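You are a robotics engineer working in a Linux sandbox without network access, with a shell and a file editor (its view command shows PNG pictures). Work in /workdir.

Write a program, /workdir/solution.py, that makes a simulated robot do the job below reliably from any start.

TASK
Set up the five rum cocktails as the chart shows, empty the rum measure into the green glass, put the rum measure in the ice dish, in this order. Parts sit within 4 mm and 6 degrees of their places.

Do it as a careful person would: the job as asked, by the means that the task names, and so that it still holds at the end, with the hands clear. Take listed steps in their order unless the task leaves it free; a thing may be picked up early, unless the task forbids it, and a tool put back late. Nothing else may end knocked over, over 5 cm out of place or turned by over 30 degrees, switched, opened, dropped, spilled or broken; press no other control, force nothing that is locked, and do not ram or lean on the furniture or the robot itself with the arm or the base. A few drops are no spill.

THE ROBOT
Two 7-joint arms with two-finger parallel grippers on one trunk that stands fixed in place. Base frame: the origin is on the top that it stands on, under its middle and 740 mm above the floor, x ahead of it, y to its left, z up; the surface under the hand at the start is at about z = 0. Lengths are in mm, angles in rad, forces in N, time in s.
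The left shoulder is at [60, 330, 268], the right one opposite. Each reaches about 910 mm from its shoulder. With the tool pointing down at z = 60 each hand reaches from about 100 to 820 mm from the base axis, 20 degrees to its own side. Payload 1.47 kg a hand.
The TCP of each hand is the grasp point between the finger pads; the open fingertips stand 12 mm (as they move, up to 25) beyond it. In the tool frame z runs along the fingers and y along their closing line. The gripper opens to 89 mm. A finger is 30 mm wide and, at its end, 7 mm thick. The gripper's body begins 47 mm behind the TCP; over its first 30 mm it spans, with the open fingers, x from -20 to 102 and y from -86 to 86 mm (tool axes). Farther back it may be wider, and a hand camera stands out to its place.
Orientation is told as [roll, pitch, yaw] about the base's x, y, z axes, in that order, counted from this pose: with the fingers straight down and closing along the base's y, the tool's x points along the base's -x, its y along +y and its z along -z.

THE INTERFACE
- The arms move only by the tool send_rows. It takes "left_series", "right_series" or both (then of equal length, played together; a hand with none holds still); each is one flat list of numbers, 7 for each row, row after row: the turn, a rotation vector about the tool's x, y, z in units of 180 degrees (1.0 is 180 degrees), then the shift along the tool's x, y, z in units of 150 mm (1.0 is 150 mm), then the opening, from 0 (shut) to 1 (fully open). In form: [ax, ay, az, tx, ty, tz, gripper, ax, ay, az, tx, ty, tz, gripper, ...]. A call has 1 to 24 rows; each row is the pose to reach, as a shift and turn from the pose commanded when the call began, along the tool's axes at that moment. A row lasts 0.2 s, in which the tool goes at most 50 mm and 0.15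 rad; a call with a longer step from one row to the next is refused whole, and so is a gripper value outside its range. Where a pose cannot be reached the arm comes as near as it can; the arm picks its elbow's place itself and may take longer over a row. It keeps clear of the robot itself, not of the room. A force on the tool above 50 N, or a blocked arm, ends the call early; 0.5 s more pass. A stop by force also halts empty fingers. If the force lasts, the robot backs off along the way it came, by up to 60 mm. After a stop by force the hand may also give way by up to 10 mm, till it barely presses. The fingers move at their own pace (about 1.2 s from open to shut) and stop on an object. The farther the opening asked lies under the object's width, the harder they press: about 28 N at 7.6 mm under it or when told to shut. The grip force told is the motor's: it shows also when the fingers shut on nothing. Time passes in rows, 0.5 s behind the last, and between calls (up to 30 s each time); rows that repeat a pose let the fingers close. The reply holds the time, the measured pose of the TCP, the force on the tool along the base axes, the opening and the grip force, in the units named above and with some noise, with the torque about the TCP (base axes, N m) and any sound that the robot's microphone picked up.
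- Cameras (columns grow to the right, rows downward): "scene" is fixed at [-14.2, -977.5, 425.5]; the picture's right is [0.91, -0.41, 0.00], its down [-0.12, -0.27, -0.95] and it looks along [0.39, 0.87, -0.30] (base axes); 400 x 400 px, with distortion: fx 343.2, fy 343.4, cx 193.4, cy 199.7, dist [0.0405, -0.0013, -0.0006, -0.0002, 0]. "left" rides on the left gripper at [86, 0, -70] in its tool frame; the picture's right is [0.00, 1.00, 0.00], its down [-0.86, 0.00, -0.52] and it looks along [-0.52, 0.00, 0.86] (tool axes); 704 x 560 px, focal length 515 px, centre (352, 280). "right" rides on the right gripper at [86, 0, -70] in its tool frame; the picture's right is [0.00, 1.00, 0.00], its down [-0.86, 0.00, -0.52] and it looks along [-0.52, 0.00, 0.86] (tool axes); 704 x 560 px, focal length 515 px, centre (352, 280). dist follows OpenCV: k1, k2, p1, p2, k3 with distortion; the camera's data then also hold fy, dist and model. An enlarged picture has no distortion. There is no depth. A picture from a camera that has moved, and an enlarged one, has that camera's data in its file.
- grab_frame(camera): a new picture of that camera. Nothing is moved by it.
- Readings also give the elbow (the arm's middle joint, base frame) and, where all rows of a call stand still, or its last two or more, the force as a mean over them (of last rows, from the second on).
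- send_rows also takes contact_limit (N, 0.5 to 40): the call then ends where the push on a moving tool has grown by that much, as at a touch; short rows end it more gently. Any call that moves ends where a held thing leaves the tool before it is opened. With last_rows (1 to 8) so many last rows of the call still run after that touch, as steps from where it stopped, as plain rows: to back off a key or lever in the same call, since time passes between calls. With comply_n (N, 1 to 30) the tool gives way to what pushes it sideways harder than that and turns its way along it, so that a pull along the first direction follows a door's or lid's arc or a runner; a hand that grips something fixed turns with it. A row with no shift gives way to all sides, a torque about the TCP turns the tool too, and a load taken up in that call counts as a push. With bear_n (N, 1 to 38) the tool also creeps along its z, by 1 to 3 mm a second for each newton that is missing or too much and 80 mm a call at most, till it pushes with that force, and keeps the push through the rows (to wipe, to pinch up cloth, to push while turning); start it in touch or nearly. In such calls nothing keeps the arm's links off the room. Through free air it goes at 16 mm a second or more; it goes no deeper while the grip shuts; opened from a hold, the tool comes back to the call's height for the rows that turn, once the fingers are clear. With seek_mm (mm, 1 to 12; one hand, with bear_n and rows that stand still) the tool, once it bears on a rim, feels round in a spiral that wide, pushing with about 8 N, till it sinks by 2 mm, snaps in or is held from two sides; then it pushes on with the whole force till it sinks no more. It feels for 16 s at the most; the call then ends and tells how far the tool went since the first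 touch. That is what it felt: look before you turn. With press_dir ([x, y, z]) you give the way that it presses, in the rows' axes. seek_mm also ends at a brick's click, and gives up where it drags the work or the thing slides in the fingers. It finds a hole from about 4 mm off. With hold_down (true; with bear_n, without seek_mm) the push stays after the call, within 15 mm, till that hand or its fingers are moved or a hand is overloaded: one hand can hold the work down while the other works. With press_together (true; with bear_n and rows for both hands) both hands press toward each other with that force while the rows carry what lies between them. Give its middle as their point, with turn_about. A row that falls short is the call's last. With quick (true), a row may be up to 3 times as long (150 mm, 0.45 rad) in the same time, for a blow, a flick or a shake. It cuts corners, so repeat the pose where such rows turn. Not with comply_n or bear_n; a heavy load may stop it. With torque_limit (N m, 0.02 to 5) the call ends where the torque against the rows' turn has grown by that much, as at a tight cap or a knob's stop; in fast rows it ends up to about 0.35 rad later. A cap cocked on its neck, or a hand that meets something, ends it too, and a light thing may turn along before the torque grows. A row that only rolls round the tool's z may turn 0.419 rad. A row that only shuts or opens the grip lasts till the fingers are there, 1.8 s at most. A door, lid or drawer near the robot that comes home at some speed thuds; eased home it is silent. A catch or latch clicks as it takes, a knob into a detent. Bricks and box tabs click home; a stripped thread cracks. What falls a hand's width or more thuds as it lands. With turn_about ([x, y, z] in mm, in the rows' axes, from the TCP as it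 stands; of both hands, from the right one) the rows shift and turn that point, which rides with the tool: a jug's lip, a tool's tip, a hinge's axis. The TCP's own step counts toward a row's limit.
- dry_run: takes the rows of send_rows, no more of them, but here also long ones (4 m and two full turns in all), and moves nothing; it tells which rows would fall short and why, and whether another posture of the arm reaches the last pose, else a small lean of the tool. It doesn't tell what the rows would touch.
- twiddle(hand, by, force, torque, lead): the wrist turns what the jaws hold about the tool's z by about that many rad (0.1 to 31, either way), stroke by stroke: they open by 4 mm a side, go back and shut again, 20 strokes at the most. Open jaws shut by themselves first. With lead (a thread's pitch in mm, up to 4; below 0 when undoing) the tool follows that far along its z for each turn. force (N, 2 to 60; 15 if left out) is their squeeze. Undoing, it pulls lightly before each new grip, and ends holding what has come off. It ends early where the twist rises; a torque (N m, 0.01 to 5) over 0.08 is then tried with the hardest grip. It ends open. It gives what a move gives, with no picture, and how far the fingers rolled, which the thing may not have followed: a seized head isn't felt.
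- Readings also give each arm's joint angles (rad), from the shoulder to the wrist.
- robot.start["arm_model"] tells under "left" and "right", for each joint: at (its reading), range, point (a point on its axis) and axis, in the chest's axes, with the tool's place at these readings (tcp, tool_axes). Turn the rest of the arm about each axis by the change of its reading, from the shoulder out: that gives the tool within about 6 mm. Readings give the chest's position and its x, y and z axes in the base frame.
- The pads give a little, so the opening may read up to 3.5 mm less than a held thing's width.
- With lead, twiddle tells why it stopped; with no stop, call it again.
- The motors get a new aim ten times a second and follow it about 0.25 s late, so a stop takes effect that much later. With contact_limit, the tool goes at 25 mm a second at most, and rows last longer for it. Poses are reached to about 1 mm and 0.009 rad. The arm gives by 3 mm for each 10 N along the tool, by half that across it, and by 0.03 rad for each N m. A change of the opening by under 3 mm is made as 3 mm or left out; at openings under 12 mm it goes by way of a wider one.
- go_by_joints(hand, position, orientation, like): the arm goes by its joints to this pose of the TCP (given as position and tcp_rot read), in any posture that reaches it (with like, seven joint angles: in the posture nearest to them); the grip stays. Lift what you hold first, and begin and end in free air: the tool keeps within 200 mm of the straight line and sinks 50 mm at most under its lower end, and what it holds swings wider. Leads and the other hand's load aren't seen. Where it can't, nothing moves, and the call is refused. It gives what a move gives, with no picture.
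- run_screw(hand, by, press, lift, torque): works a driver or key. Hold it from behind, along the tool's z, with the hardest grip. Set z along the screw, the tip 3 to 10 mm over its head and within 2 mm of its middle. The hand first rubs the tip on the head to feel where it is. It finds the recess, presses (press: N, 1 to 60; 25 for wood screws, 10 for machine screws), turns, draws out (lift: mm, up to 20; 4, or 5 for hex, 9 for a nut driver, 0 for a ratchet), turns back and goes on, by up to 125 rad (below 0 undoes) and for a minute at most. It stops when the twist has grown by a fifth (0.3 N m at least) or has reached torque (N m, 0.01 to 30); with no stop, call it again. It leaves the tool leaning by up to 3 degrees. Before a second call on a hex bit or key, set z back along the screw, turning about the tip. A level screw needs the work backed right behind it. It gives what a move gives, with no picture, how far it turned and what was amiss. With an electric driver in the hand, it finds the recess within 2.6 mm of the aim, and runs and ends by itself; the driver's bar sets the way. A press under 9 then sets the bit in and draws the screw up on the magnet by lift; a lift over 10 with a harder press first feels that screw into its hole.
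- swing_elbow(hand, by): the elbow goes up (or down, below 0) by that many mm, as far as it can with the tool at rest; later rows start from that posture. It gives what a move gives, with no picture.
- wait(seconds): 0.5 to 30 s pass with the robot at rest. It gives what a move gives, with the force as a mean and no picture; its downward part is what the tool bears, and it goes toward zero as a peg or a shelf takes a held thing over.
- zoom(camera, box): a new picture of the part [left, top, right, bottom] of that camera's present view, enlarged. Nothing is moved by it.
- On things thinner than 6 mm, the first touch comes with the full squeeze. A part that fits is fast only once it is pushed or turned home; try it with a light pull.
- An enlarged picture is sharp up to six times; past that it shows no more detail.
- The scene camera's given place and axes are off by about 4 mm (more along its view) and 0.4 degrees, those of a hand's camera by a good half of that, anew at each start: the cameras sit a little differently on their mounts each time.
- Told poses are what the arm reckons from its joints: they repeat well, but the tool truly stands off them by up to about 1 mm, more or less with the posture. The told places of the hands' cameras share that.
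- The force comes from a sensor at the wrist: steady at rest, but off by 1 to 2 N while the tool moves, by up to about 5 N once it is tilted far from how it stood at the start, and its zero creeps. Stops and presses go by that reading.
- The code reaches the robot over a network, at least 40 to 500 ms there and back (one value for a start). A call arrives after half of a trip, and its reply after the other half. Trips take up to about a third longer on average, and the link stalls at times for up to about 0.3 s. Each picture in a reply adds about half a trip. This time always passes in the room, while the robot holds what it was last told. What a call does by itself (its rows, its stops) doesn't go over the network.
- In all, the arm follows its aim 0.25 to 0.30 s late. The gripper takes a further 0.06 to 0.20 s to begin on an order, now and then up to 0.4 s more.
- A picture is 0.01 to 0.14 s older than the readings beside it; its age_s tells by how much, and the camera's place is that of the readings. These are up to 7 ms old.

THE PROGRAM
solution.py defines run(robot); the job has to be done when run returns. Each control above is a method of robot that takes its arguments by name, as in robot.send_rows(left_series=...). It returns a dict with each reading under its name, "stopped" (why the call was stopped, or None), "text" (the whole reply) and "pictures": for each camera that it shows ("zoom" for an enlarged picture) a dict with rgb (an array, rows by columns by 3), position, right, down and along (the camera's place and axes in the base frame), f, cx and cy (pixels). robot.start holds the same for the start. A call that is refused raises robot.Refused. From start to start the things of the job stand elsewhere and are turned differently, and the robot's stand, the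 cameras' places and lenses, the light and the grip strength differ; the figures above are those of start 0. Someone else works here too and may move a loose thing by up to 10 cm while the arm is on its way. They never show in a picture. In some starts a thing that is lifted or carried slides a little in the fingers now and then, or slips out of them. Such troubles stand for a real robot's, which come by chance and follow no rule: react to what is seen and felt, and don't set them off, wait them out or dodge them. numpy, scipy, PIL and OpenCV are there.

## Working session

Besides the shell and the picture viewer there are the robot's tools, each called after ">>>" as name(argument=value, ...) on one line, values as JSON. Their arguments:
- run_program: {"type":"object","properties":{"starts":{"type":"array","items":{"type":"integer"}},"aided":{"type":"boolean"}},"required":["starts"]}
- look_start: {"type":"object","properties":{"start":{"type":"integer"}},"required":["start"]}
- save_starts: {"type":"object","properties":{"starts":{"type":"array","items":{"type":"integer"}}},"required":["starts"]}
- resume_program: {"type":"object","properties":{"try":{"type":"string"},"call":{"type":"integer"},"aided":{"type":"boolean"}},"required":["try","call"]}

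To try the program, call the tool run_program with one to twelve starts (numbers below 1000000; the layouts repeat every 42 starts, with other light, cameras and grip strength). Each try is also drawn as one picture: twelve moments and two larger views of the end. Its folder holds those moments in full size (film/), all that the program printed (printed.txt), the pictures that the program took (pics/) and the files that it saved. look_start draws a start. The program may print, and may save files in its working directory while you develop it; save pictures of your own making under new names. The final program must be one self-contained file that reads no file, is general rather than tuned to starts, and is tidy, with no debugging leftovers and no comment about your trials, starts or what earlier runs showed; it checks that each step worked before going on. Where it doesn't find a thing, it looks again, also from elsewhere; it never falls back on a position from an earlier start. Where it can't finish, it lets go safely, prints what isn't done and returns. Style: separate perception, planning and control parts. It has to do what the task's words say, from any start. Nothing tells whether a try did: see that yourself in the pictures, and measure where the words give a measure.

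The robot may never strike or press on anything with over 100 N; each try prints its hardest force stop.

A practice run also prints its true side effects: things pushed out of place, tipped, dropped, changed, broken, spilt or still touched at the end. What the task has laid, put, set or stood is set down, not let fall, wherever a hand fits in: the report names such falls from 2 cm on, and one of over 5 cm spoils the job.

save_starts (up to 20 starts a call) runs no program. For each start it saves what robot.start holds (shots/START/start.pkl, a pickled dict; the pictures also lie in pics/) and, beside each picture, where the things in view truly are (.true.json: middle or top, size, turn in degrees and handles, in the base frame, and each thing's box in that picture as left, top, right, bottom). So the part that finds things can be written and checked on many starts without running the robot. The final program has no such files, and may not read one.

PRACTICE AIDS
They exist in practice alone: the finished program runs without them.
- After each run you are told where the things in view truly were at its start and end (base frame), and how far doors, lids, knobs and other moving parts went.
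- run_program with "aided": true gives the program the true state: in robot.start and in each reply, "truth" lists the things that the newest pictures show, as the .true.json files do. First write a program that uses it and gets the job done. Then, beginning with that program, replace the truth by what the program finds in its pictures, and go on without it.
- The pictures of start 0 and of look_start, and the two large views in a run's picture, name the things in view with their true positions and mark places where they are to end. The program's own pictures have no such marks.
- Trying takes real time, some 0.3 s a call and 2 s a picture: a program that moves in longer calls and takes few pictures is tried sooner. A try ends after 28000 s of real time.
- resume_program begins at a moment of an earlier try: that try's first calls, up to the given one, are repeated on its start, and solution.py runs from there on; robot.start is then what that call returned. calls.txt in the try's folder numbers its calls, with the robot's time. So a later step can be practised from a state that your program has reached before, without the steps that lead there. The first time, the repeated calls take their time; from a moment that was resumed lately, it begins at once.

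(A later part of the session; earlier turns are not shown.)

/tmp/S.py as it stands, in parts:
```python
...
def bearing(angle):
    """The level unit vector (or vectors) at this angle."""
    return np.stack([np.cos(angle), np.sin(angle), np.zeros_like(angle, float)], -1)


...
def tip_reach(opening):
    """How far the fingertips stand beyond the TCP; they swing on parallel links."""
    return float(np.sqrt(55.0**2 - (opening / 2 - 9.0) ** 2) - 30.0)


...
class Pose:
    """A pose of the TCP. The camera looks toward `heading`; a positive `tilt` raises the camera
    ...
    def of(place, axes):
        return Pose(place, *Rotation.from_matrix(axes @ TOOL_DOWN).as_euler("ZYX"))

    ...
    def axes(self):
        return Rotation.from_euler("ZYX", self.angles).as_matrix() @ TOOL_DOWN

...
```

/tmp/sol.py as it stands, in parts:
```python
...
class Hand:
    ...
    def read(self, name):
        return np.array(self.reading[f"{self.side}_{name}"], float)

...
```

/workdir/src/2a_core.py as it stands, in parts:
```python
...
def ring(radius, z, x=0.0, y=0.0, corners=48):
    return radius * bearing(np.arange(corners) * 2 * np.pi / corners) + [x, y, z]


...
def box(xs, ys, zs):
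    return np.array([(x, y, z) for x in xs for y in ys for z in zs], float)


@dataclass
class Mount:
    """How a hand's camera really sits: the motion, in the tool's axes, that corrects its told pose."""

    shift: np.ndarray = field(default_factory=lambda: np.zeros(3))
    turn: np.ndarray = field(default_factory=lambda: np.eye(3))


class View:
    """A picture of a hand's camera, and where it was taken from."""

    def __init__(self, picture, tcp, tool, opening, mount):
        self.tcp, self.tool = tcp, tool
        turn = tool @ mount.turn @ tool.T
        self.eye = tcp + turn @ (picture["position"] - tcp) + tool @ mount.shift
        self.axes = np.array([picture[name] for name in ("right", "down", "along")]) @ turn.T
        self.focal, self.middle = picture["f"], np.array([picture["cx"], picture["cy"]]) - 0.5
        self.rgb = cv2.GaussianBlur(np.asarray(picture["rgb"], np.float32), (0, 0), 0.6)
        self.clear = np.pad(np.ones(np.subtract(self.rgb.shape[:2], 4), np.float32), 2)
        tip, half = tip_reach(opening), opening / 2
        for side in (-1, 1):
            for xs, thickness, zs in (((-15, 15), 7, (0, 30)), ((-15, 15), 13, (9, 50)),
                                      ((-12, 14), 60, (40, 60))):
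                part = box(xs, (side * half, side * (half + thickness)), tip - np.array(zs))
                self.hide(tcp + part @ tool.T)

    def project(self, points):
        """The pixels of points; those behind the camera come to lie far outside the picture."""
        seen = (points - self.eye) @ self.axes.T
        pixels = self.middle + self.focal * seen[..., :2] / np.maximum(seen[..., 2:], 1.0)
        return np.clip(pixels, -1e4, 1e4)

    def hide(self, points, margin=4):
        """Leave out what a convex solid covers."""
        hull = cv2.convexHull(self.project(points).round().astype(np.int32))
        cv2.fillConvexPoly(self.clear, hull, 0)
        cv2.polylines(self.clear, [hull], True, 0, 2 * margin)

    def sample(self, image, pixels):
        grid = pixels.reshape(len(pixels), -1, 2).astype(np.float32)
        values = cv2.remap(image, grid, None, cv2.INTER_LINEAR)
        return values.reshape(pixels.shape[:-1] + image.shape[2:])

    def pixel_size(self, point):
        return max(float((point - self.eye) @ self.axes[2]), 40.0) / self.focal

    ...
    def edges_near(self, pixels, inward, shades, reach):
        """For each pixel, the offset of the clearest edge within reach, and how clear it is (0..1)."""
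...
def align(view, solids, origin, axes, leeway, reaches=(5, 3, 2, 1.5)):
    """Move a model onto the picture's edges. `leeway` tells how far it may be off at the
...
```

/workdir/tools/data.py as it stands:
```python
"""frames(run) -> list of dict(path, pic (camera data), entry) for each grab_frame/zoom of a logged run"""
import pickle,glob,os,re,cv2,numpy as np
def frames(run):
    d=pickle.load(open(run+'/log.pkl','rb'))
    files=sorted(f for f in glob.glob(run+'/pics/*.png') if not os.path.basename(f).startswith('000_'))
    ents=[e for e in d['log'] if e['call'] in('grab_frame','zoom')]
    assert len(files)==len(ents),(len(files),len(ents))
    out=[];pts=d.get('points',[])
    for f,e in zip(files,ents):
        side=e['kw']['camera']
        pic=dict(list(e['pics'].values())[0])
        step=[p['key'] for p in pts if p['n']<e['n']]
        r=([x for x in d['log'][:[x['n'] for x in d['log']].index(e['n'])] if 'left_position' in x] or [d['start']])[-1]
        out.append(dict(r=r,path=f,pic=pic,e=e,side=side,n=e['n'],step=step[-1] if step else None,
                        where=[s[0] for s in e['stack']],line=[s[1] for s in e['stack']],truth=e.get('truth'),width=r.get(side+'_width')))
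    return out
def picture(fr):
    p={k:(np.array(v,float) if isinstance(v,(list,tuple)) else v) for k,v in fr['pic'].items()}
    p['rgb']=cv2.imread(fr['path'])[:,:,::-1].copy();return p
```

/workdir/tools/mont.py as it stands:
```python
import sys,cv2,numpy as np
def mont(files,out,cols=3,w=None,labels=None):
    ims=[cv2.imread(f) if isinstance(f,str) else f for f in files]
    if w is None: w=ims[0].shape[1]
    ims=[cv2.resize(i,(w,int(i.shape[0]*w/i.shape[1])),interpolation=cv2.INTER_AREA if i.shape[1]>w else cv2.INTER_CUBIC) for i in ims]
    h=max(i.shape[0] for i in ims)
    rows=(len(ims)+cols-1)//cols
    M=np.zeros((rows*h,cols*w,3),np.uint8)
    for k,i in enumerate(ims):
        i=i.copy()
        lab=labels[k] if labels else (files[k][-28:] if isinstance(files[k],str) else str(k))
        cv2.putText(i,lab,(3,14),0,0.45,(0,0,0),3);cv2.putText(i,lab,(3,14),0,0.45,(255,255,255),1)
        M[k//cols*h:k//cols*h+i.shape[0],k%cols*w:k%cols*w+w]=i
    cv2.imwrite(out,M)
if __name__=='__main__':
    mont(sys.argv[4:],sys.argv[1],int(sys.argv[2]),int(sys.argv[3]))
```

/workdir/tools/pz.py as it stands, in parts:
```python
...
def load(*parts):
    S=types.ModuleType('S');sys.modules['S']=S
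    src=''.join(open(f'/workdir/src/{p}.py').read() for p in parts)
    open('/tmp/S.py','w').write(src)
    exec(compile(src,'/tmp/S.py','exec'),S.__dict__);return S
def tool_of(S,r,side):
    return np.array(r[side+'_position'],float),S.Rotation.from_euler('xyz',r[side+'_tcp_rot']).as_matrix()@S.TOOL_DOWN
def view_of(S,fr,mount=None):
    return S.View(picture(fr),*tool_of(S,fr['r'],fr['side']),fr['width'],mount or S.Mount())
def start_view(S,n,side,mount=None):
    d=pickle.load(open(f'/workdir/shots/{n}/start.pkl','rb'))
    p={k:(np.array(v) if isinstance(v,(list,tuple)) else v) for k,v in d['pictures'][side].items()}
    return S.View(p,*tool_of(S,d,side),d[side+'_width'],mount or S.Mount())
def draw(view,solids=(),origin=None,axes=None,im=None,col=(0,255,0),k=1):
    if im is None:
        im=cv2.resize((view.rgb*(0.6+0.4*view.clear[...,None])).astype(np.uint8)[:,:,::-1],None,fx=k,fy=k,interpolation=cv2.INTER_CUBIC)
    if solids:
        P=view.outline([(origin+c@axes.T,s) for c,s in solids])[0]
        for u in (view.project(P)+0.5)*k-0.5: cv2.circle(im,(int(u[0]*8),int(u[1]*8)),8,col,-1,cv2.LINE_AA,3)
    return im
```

View /workdir/tmp/a.jpg

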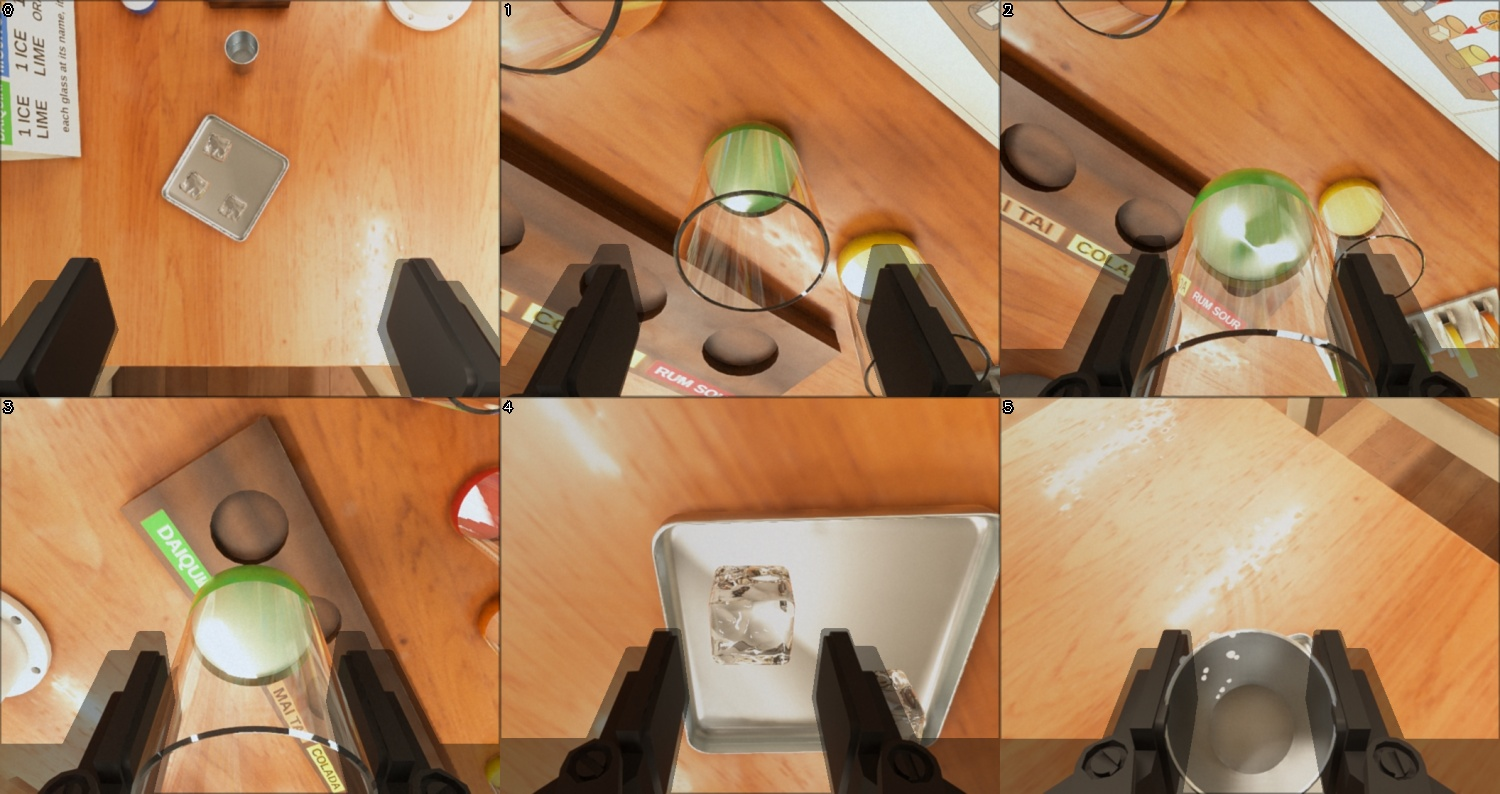

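```bash
cd /workdir && cat > /tmp/fing.py <<'EOF'
import sys;sys.path.insert(0,'tools')
from pz import *
S=load('1_facts','2a_core')
E=np.array([[(15,53.0,-22),(15,53.0,-6)],[(15,52.0,-2),(15,52.0,11)],[(15,51.0,12.8),(15,47.5,12.8)],
   [(11,44.45,12.5),(-10,44.45,12.5)],[(-14.5,44.45,8),(-14.5,44.45,-14)]],float)
def solids(E): return [(e*[1,-1,1],-1) for e in E]+[(e[::-1],-1) for e in E]
views=[]
for n in sorted(int(p.split('/')[1]) for p in glob.glob('shots/*')):
    for s in('left','right'):
        v=start_view(S,n,s);v.clear[2:-2,2:-2]=1;views.append(v)
def cal(v,E):
    best=None
    for dx in(-3,0,3):
      for dy in (-2,2):
        o=v.tcp+v.tool@[dx,dy,0]
        f=S.align(v,solids(E),o,v.tool,(3,3,3,.004,.004,.004),(16,8,4,2,1.5))
        if best is None or f.support>best.support: best=f
    return S.align(v,solids(E),best.origin,v.tool,(3,3,3,.004,.004,.004),(4,2,1.5,1.5))
for it in range(3):
    R=[];M=[]
    fits=[cal(v,E) for v in views]
    for v,f in zip(views,fits):
        M.append([*v.tool.T@(f.origin-v.tcp),*1000*S.Rotation.from_matrix(v.tool.T@f.axes).as_rotvec(),f.support])
        r=[]
        for k,(e,sh) in enumerate(solids(E)):
            P=f.origin+(e[0]+np.linspace(0,1,12)[:,None]*(e[1]-e[0]))@f.axes.T
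            u=v.project(P);d=u[-1]-u[0];n=np.tile(d@[[0,1],[-1,0]]/np.linalg.norm(d),(12,1))
            o,c=v.edges_near(u,n,np.full(12,-1),3);o[c<.3]=np.nan
            r.append(o if k<5 else o[::-1])
        R.append(r)
    M=np.array(M);R=np.array(R);ok=M[:,6]>.45
    print(ok.sum(),'mean',M[ok].mean(0),'std',M[ok].std(0))
    r=np.nanmedian(R[ok],0);
    if it in(0,2):print(r)
    r=(r[:5]+r[5:])/2
    v=views[0]
    # move each segment within its plane so that its residual vanishes
    for k,ax in enumerate([1,1,2,2,0]):
        e=E[k]*[1,-1,1];a,b=np.polyfit(np.linspace(0,1,12),r[k],1)
        if k==2:a,b=0,r[k].mean()
        u=v.project(v.tcp+e@v.tool.T);d=u[1]-u[0];n=d@[[0,1],[-1,0]]/np.linalg.norm(d)
        for j,res in enumerate([b,a+b]):
            e2=E[k].copy();e2[j,ax]+=.01
            g=(v.project(v.tcp+(e2*[1,-1,1])@v.tool.T)[j]-u[j])@n/.01
            E[k,j,ax]+=res/g
    m=M[ok].mean(0);E[:,:,0]+=m[0]*np.array([0,0,0,0,1])[:,None]
    print(E.reshape(5,6))
print(np.corrcoef(M[ok][:,:3].T))
T=np.array([v.tool.T@(v.eye-v.tcp) for v in views])
print([np.polyfit(T[ok,k],M[ok,k],1) for k in range(3)])
pickle.dump((E,M),open('/tmp/fing.pkl','wb'))
mont([draw(views[k],solids(E),fits[k].origin,fits[k].axes)[300:] for k in (0,1,52,53)],'tmp/a.jpg',2)
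EOF
time python3 /tmp/fing.py
```

```text
94 mean [ 0.32  0.2  -2.09 -0.47 -0.19  0.11  0.8 ] std [1.74 1.36 2.26 2.15 0.98 1.45 0.05]
[[-0.42 -0.38 -0.3  -0.26 -0.17 -0.1  -0.01  0.01  0.09  0.14  0.09  0.14]
 [-0.34 -0.29 -0.27 -0.26 -0.22 -0.16 -0.18 -0.14 -0.15 -0.12 -0.12 -0.1 ]
 [ 0.97  0.93  0.95  0.96  0.97  0.93  0.94  0.94  0.96  1.01  1.02  1.03]
 [-0.28 -0.28 -0.21 -0.21 -0.17 -0.15 -0.17 -0.13 -0.12 -0.12 -0.14 -0.11]
 [-0.12 -0.07 -0.06 -0.03 -0.08 -0.09 -0.06 -0.03  0.02  0.04 -0.02 -0.45]
 [-0.44 -0.26 -0.25 -0.17 -0.12 -0.02  0.04  0.01  0.14  0.16  0.18  0.26]
 [-0.28 -0.25 -0.28 -0.27 -0.29 -0.28 -0.27 -0.25 -0.19 -0.22 -0.17 -0.14]
 [ 1.07  1.05  1.04  1.03  1.04  0.98  0.98  0.97  0.98  0.99  1.    0.99]
 [-0.22 -0.18 -0.19 -0.16 -0.15 -0.15 -0.12 -0.13 -0.16 -0.11 -0.14 -0.1 ]
 [-0.05 -0.02 -0.02 -0.03 -0.03 -0.05 -0.05 -0.06 -0.07 -0.07 -0.16  0.02]]
[[ 15.    53.07 -22.    15.    52.95  -6.  ]
 [ 15.    52.07  -2.    15.    52.03  11.  ]
 [ 15.    51.    12.48  15.    47.5   12.48]
 [ 11.    44.45  12.59 -10.    44.45  12.54]
 [-14.2   44.45   8.   -14.22  44.45 -14.  ]]
94 mean [ 0.24  0.2  -2.15 -0.39 -0.1   0.16  0.83] std [1.74 1.37 2.28 2.15 1.17 1.62 0.06]
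[[ 15.    53.14 -22.    15.    53.    -6.  ]
 [ 15.    52.14  -2.    15.    52.11  11.  ]
 [ 15.    51.    12.64  15.    47.5   12.64]
 [ 11.    44.45  12.69 -10.    44.45  12.62]
 [-14.18  44.45   8.   -14.22  44.45 -14.  ]]
94 mean [ 0.18  0.2  -2.21 -0.4  -0.12  0.15  0.84] std [1.74 1.37 2.28 2.15 1.15 1.67 0.06]
[[-0.22 -0.26 -0.28 -0.28 -0.26 -0.24 -0.22 -0.18 -0.16 -0.25 -0.26 -0.28]
 [-0.23 -0.22 -0.2  -0.2  -0.21 -0.16 -0.2  -0.19 -0.2  -0.15 -0.14 -0.13]
 [-0.43 -0.44 -0.44 -0.45 -0.46 -0.41 -0.42 -0.41 -0.42 -0.39 -0.37 -0.37]
 [-0.15 -0.15 -0.18 -0.17 -0.13 -0.14 -0.18 -0.16 -0.13 -0.14 -0.17 -0.14]
 [-0.4  -0.39 -0.38 -0.35 -0.38 -0.37 -0.36 -0.34 -0.3  -0.27 -0.29 -0.7 ]
 [-0.29 -0.24 -0.24 -0.22 -0.17 -0.22 -0.18 -0.26 -0.2  -0.2  -0.26 -0.23]
 [-0.19 -0.17 -0.19 -0.19 -0.21 -0.21 -0.25 -0.2  -0.19 -0.19 -0.24 -0.22]
 [-0.37 -0.38 -0.4  -0.42 -0.41 -0.42 -0.42 -0.43 -0.42 -0.42 -0.43 -0.41]
 [-0.13 -0.13 -0.12 -0.12 -0.13 -0.14 -0.09 -0.11 -0.12 -0.1  -0.15 -0.14]
 [-0.34 -0.34 -0.33 -0.33 -0.33 -0.35 -0.32 -0.32 -0.36 -0.36 -0.43 -0.63]]
[[ 15.    53.18 -22.    15.    53.05  -6.  ]
 [ 15.    52.18  -2.    15.    52.16  11.  ]
 [ 15.    51.    12.77  15.    47.5   12.77]
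 [ 11.    44.45  12.75 -10.    44.45  12.68]
 [-14.18  44.45   8.   -14.24  44.45 -14.  ]]
[[ 1.   -0.13 -0.4 ]
 [-0.13  1.    0.12]
 [-0.4   0.12  1.  ]]
[array([  0.92, -78.77]), array([0.85, 0.11]), array([0.08, 3.47])]
real	0m16.234s
user	0m15.758s
sys	0m0.555s
```

```bash
cd /workdir && python3 - <<'EOF'
import sys;sys.path.insert(0,'tools')
from pz import *
S=load('1_facts','2a_core')
for r in ['024_start26','024_start5','020_start0']:
    F=frames('runs/'+r)
    for side in('left','right'):
        M=[]
        for f in F:
            if f['side']!=side: continue
            t,R=tool_of(S,f['r'],side);p=f['pic']
            M.append([*R.T@(np.array(p['position'])-t),*(np.array([p['right'],p['down'],p['along']])@R)[[2,2,0],[0,1,0]]*1000])
        M=np.array(M);print(r,side,len(M),M.mean(0),M.std(0),np.abs(M-np.median(M,0)).max(0))
print(M[:14])
print(f['pic'])
EOF
```

```text
024_start26 left 91 [  85.74    0.52  -70.61 -516.47    0.52    0.86] [0.61 0.5  0.23 0.94 0.97 0.83] [1.38 1.79 0.85 2.3  2.91 4.28]
024_start26 right 19 [  85.52   -0.31  -70.64 -517.88    0.84    1.06] [0.24 0.17 0.18 0.76 0.66 0.57] [0.54 0.43 0.33 1.44 1.57 1.22]
024_start5 left 28 [  85.19   -0.29  -70.66 -516.85   -0.8    -1.8 ] [0.44 0.31 0.22 0.58 0.66 0.67] [1.35 0.92 0.43 1.44 1.89 1.53]
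024_start5 right 83 [  85.62   -0.13  -70.54 -516.81   -0.66   -1.85] [0.25 0.24 0.2  0.59 0.93 0.69] [0.81 0.76 0.52 1.7  2.99 1.84]
020_start0 left 67 [  85.34   -0.12  -70.61 -516.81   -0.29    0.22] [0.42 0.34 0.3  0.78 0.99 0.63] [1.04 0.93 1.04 2.14 2.81 1.72]
020_start0 right 31 [  85.77   -0.02  -70.45 -517.13    0.53    0.53] [0.24 0.22 0.28 0.55 0.93 0.67] [0.56 0.52 0.63 1.43 2.14 1.41]
[[  85.92   -0.16  -70.53 -517.41    0.07    0.76]
 [  85.79    0.02  -70.57 -516.55    1.47    0.82]
 [  85.8    -0.07  -70.16 -518.02    1.92    1.67]
 [  86.3     0.2   -70.27 -517.65    1.73    1.18]
 [  85.76   -0.13  -70.43 -516.15    0.34    1.42]
 [  85.67   -0.32  -70.1  -516.71    1.05    0.72]
 [  85.8    -0.04  -70.3  -516.7     0.82    0.32]
 [  85.93    0.4   -70.75 -517.22    0.88   -0.57]
 [  85.85    0.27  -70.55 -516.79    1.67    0.9 ]
 [  86.14    0.06  -70.45 -516.63    1.3     1.34]
 [  85.64   -0.25  -70.66 -517.07    0.63   -0.49]
 [  85.95    0.02  -70.76 -517.52    0.34   -0.48]
 [  85.82   -0.    -69.96 -517.63    0.54   -0.68]
 [  85.85    0.24  -70.6  -517.31    1.36    1.01]]
{'position': array([275.2,  79.8, 204.2]), 'right': array([-0.97, -0.26,  0.  ]), 'down': array([-0.18,  0.68,  0.71]), 'along': array([-0.19,  0.68, -0.71]), 'f': 515.3, 'cx': 352.0, 'cy': 280.0, 'age_s': 0.133}
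```

```bash
cd /workdir && python3 - <<'EOF'
s=open('src/2a_core.py').read()
a=s.index('@dataclass\nclass Mount');b=s.index("        self.rgb = cv2")
s=s[:a]+'''@dataclass
class Camera:
    """A hand's camera: its place and its axes (rows: right, down, along) in the tool's axes."""

    place: np.ndarray
    axes: np.ndarray
    focal: float
    middle: np.ndarray

    @staticmethod
    def as_told(picture, tcp, tool):
        axes = np.array([picture[name] for name in ("right", "down", "along")])
        return Camera(tool.T @ (picture["position"] - tcp), axes @ tool, picture["f"],
                      np.array([picture["cx"], picture["cy"]]) - 0.5)


class View:
    """A picture of a hand's camera, and where it was taken from."""

    def __init__(self, rgb, camera, tcp, tool):
        self.camera, self.tcp, self.tool = camera, tcp, tool
        self.eye, self.axes = tcp + tool @ camera.place, camera.axes @ tool.T
'''+s[b:]
s=s.replace('np.asarray(picture["rgb"], np.float32)','np.asarray(rgb, np.float32)')
a=s.index("        tip, half = tip_reach(opening)");b=s.index("    def project")
s=s[:a]+"\n"+s[b:]
s=s.replace("self.middle + self.focal *","self.camera.middle + self.camera.focal *").replace("40.0) / self.focal","40.0) / self.camera.focal")
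s=s.replace("    def sample(self",'''    def hide_fingers(self, opening):
        tip, half = tip_reach(opening), opening / 2
        for side in (-1, 1):
            for reach_x, thickness, backs in ((15, 8, (1, 30)), (15, 9, (17, 45)),
                                              (14, 22, (38, 60))):
                part = box((-reach_x, reach_x), (side * half, side * (half + thickness)),
                           tip - np.array(backs))
                self.hide(self.tcp + part @ self.tool.T)

    def sample(self''')
s+='''

FINGER_EDGES = np.array([  # the silhouette of a wide open finger, in the tool's axes
    [(15.0, 53.15, -24.0), (15.0, 53.05, -8.0)], [(15.0, 52.15, -4.0), (15.0, 52.15, 9.0)],
    [(15.0, 51.0, 10.5), (15.0, 47.5, 10.5)], [(11.0, 44.45, 10.55), (-10.0, 44.45, 10.5)],
    [(-14.1, 44.45, 6.0), (-14.1, 44.45, -15.0)],
])


def calibrated(camera, pictures):
    """Correct a camera's told place by where it sees the wide open fingers. In the mean of
    pictures from several places only the fingers are sharp."""
    view = View(np.mean(pictures, 0), camera, np.zeros(3), np.eye(3))
    edges = [(edge, -1) for edge in (*FINGER_EDGES * [1, -1, 1], *FINGER_EDGES[:, ::-1])]
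    leeway = (3, 3, 3, 0.004, 0.004, 0.004)
    fits = [align(view, edges, start, np.eye(3), leeway, (16, 8, 4, 2))
            for start in box((-4, 0, 4), (-2.5, 2.5), (0,))]
    fit = align(view, edges, max(fits, key=lambda fit: fit.support).origin, np.eye(3), leeway)
    if fit.support < 0.4:
        return None
    return replace(camera, place=fit.axes.T @ (camera.place - fit.origin),
                   axes=camera.axes @ fit.axes)
'''
open('src/2a_core.py','w').write(s)
s=open('tools/pz.py').read()
a=s.index('def view_of');b=s.index('def draw')
s=s[:a]+'''def view_of(S,fr,cam=None):
    p=picture(fr);t=tool_of(S,fr['r'],fr['side'])
    v=S.View(p['rgb'],cam or S.Camera.as_told(p,*t),*t);v.hide_fingers(fr['width']);return v
def start_view(S,n,side,cal=True):
    d=pickle.load(open(f'/workdir/shots/{n}/start.pkl','rb'))
    p={k:(np.array(v) if isinstance(v,(list,tuple)) else v) for k,v in d['pictures'][side].items()}
    t=tool_of(S,d,side);c=S.Camera.as_told(p,*t)
    if cal: c=S.calibrated(c,[p['rgb']])
    v=S.View(p['rgb'],c,*t);v.hide_fingers(d[side+'_width'])
    v.truth=json.load(open(glob.glob(f'/workdir/shots/{n}/pics/*{side}.true.json')[0]));return v
def load_run(S,run):
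    F=frames('/workdir/runs/'+run);cams={}
    for side in('left','right'):
        G=[f for f in F if f['side']==side and f['step'] and f['step'][0]=='survey' and f['width']>88]
        cams[side]=S.calibrated(S.Camera.as_told(picture(G[0]),*tool_of(S,G[0]['r'],side)),[picture(f)['rgb'] for f in G])
    for f in F: f['view']=lambda f=f: view_of(S,f,cams[f['side']])
    return F,cams
RUNS=['024_start26','024_start5','024_start8','024_start17','020_start0','020_start2']
'''+s[b:]
open('tools/pz.py','w').write(s)
EOF
cat > /tmp/t1.py <<'EOF'
import sys;sys.path.insert(0,'tools')
from pz import *
S=load('1_facts','2a_core')
M=np.array([(lambda c:[*c.place,*c.axes[[2,2,0],[0,1,0]]*1000])(start_view(S,n,s).camera) for n in list(range(45))+[84,85] for s in('left','right')]);print(M.mean(0),M.std(0))
glass=[(S.ring(29,82),-1),(S.ring(26.8,82),1)]
ims=[]
for r in RUNS:
    F,cams=load_run(S,r);n=int(r.split('start')[1])
    for s,c in cams.items(): print(r,s,c.place,c.axes[[2,2,0],[0,1,0]]*1000,start_view(S,n,s).camera.place-c.place)
    E=[]
    for f in F:
        if f['step'][0] not in('place_glass','add_ice','garnish'): continue
        col=f['step'][1][0];t=[t for t in f['truth'] if t['name']==col+' glass']
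        if not t: continue
        t=t[0];v=f['view']();o=np.array([*t['centre'][:2],t['foot_top_z'][0]])
        if o[2] not in(0,13) or np.linalg.norm(o[:2]-v.tcp[:2])>40: continue
        fit=S.align(v,glass,o,np.eye(3),(3,3,3,0,0,0),(8,5,3,2,1.5))
        if fit.visible<.3: continue
        h=S.Pose.of(v.tcp,v.tool).heading;d=fit.origin-o
        E.append([d@S.bearing(h),d@S.bearing(h+np.pi/2),d[2],fit.support,fit.visible,f['side']=='left',np.linalg.norm(v.eye-o-[0,0,82])])
        if r==RUNS[0] and len(E)%6==1: ims.append(draw(v,glass,fit.origin,fit.axes))
    E=np.array(E)
    for s in(1,0):
        for near in (1,0):
            e=E[(E[:,5]==s)&((E[:,6]<160)==near)]
            if len(e):print('  ',s,near,len(e),e.mean(0)[:5],e.std(0)[:4],e[:,3].min().round(2))
mont(ims[:6],'tmp/a.jpg',3,600)
EOF
time python3 /tmp/t1.py
```

```text
[  85.65   -0.08  -70.54 -517.14   -0.43   -0.11] [1.64 1.22 2.29 1.2  1.87 1.61]
024_start26 left [ 84.63  -0.32 -70.94] [-518.57   -0.03    1.7 ] [-0.03  0.06  0.01]
024_start26 right [ 87.71  -0.8  -67.85] [-514.84   -0.25   -1.19] [0.03 0.1  0.1 ]
   1 1 14 [-0.46 -0.    0.67  0.7   0.84] [0.38 0.29 0.14 0.15] 0.46
   1 0 23 [-0.3   0.13  0.66  0.69  0.81] [0.29 0.28 0.15 0.1 ] 0.5
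   0 1 5 [-0.36 -0.37  0.1   0.73  0.97] [0.33 0.27 0.1  0.05] 0.66
   0 0 2 [-0.3  -0.56  0.37  0.67  1.  ] [0.42 0.05 0.15 0.04] 0.63
024_start5 left [ 85.46  -0.98 -70.89] [-517.67   -3.43   -3.47] [ 0.05  0.02 -0.02]
024_start5 right [ 86.52  -1.64 -71.2 ] [-515.82   -4.26   -1.19] [0.08 0.09 0.21]
   1 1 7 [-0.48  0.14  1.75  0.7   0.98] [0.49 0.16 0.25 0.11] 0.46
   1 0 5 [-0.21  0.21  1.62  0.74  1.  ] [0.42 0.27 0.19 0.1 ] 0.6
   0 1 11 [-0.6   0.16  0.86  0.63  0.8 ] [0.43 0.3  0.19 0.1 ] 0.5
   0 0 21 [-0.72 -0.02  0.84  0.7   0.78] [0.3  0.21 0.23 0.09] 0.54
024_start8 left [ 85.67  -0.28 -72.27] [-518.5    -0.31   -0.24] [-0.01  0.02 -0.02]
024_start8 right [ 88.    -1.54 -69.73] [-517.03   -2.87   -2.72] [-0.08 -0.08  0.03]
   1 1 14 [-0.51  0.38  0.52  0.64  0.84] [0.3  0.29 0.15 0.12] 0.47
   1 0 17 [-0.5   0.44  0.54  0.64  0.75] [0.24 0.31 0.2  0.08] 0.51
   0 1 9 [-0.15 -0.01  0.55  0.65  0.98] [0.4  0.3  0.85 0.08] 0.51
   0 0 5 [-0.16 -0.21  0.94  0.74  1.  ] [0.26 0.14 0.4  0.07] 0.59
024_start17 left [ 82.85  -0.16 -68.65] [-520.07    0.21   -0.16] [-0.02  0.03 -0.1 ]
024_start17 right [ 87.04   0.15 -71.59] [-513.34   -2.27    0.94] [0.14 0.05 0.32]
   1 1 7 [-0.74  0.07  0.85  0.57  0.72] [0.43 0.19 0.21 0.12] 0.47
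   1 0 18 [-0.52 -0.06  0.94  0.68  0.76] [0.38 0.25 0.15 0.09] 0.48
   0 1 10 [-0.23 -0.07  0.69  0.79  0.96] [0.44 0.24 0.29 0.05] 0.68
   0 0 5 [ 0.02 -0.22  0.87  0.84  1.  ] [0.38 0.25 0.24 0.06] 0.78
020_start0 left [ 84.88   0.01 -71.35] [-519.19   -0.1     1.3 ] [-0.02  0.07 -0.09]
020_start0 right [ 85.98   0.25 -71.6 ] [-517.23   -2.14    1.7 ] [0.03 0.1  0.06]
   1 1 20 [-0.2   0.14  0.72  0.78  0.95] [0.29 0.24 0.32 0.06] 0.62
   1 0 11 [-0.06  0.1   1.13  0.79  1.  ] [0.38 0.3  0.16 0.07] 0.65
   0 1 7 [-0.45 -0.12  0.32  0.8   0.98] [0.3  0.22 0.21 0.03] 0.74
   0 0 6 [-0.22  0.02  0.28  0.74  0.91] [0.3  0.43 0.13 0.1 ] 0.57
020_start2 left [ 82.08   3.45 -68.67] [-516.61   -1.44    0.44] [0.02 0.04 0.04]
020_start2 right [ 84.07  -1.98 -71.66] [-515.28   -1.82   -2.21] [ 0.01 -0.11  0.15]
   1 1 9 [-0.48  0.24  0.59  0.7   0.93] [0.23 0.38 0.11 0.09] 0.57
   1 0 3 [-0.25  0.14  0.83  0.7   0.7 ] [0.37 0.38 0.16 0.09] 0.6
   0 1 9 [-0.26 -0.16  0.61  0.78  0.96] [0.21 0.45 0.2  0.07] 0.62
   0 0 7 [-0.29 -0.43  0.62  0.77  0.97] [0.23 0.41 0.17 0.1 ] 0.53
real	0m19.815s
user	0m18.558s
sys	0m0.647s
```

View /workdir/tmp/a.jpg

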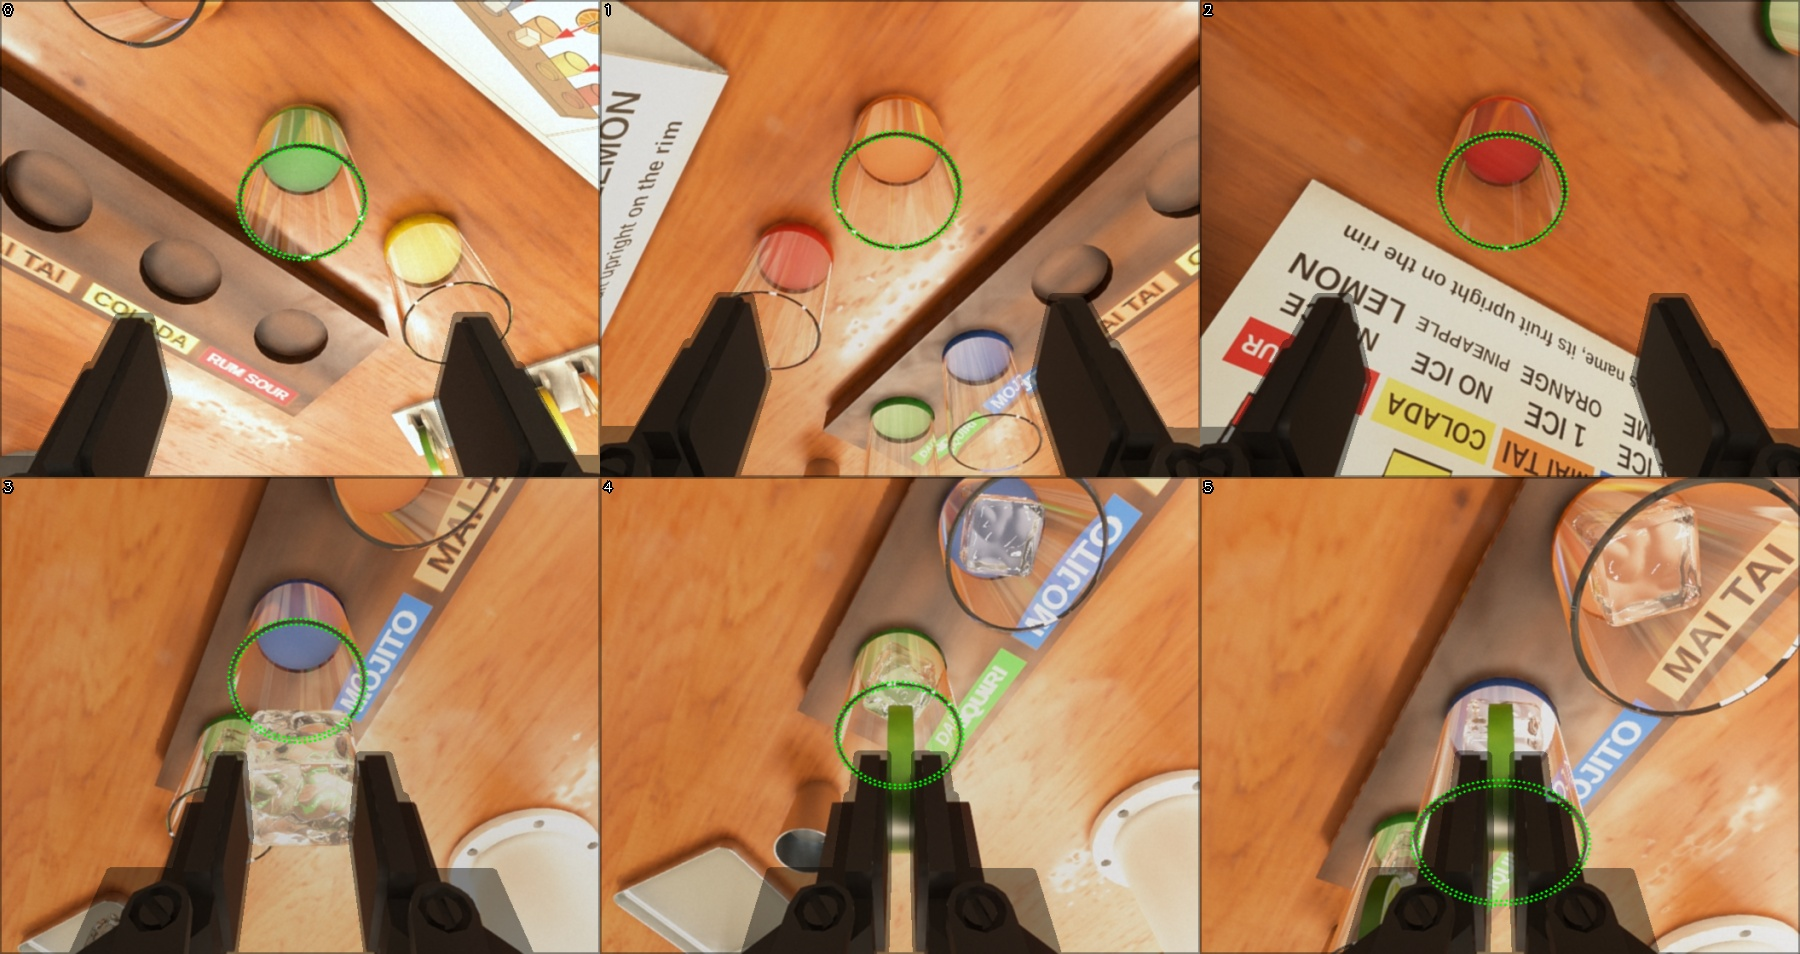

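```bash
cd /workdir && cat >> tools/pz.py <<'EOF'
def rect(v,o,u,w,hu,hw,s,grid=10):
    a=np.arange(-hu*s,hu*s+1)/s;b=np.arange(-hw*s,hw*s+1)/s
    P=np.array(o,float)+a[None,:,None]*np.array(u)+b[::-1,None,None]*np.array(w)
    uv=v.project(P).astype(np.float32)
    im=np.clip(cv2.remap(v.rgb,uv,None,cv2.INTER_CUBIC),0,255).astype(np.uint8)[:,:,::-1].copy()
    if grid:
        ov=im.copy()
        for x in range(-int(hu//grid)*grid,int(hu)+1,grid): cv2.line(ov,(int((x+hu)*s),0),(int((x+hu)*s),9999),(255,255,0) if x else (255,0,255),1)
        for y in range(-int(hw//grid)*grid,int(hw)+1,grid): cv2.line(ov,(0,int((hw-y)*s)),(9999,int((hw-y)*s)),(255,255,0) if y else (255,0,255),1)
        im=cv2.addWeighted(im,.6,ov,.4,0)
    return im
def tr(f,name): return [t for t in f['truth'] if t['name'].startswith(name)]
EOF
python3 - <<'EOF'
import sys;sys.path.insert(0,'tools')
from pz import *
S=load('1_facts','2a_core')
ims=[]
for r in ['024_start26','020_start0']:
    F,c=load_run(S,r)
    for kind in('pineapple','lemon','orange','lime'):
        G=[f for f in F if f['step'][0]=='garnish' and f['step'][1][1]==kind]
        f=G[2];v=f['view']();t=min(tr(f,kind+' w'),key=lambda t:np.linalg.norm(np.array(t['centre'])-v.tcp))
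        if kind=='pineapple':print(t)
        a=np.radians(t['yaw']);n=S.bearing(a+np.pi/2);o=np.array([*t['centre'][:2],30.]);n*=np.sign(n@(v.eye-o))
        ims.append(rect(v,o+3.5*n,S.bearing(a),S.UP,34,34,7))
mont(ims,'tmp/a.jpg',4)
F,c=load_run(S,'024_start17')
f=[f for f in F if f['step'][0]=='garnish' and f['step'][1][1]=='lemon'][-6];v=f['view']()
t=tr(f,'garnish')
G=[f for f in F if f['step'][0]=='garnish' and f['step'][1][1]=='lemon'];print([ (f['n'],f['r']['left_position'][2]) for f in G])
f=G[0];v=f['view']();t=tr(f,'lemon')[0];a=np.radians(t['yaw']);o=np.array([*t['centre'][:2],0])-34*S.bearing(a+np.pi/2)
ims=[rect(v,o+[0,0,z],S.bearing(a+np.pi/2),S.bearing(a),100,45,5) for z in(5,17)]
F,c=load_run(S,'024_start5')
f=[f for f in F if f['step'][0]=='add_ice'][0];v=f['view']();t=tr(f,'dish')[0];a=np.radians(t['yaw'])
ims+=[rect(v,[*t['top'][:2],14],S.bearing(a),S.bearing(a+np.pi/2),80,80,5)]
cv2.imwrite('tmp/b.jpg',np.hstack([np.vstack(ims[:2])[:801],ims[2]]))
EOF
```

```text
{'name': 'pineapple wedge', 'centre': [333.0, -250.0, 27.0], 'size': [50.0, 7.0, 44.0], 'yaw': -113.0, 'tilt': 0, 'foot_top_z': [5.0, 49.0]}
{'name': 'pineapple wedge', 'centre': [255.0, -368.0, 27.0], 'size': [50.0, 7.0, 44.0], 'yaw': -101.0, 'tilt': 0, 'foot_top_z': [5.0, 49.0]}
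[(417, 190.0), (419, 90.9), (422, 110.7), (425, 110.6), (433, 189.9), (436, 189.5), (438, 160.6), (442, 127.5), (445, 157.3)]
```

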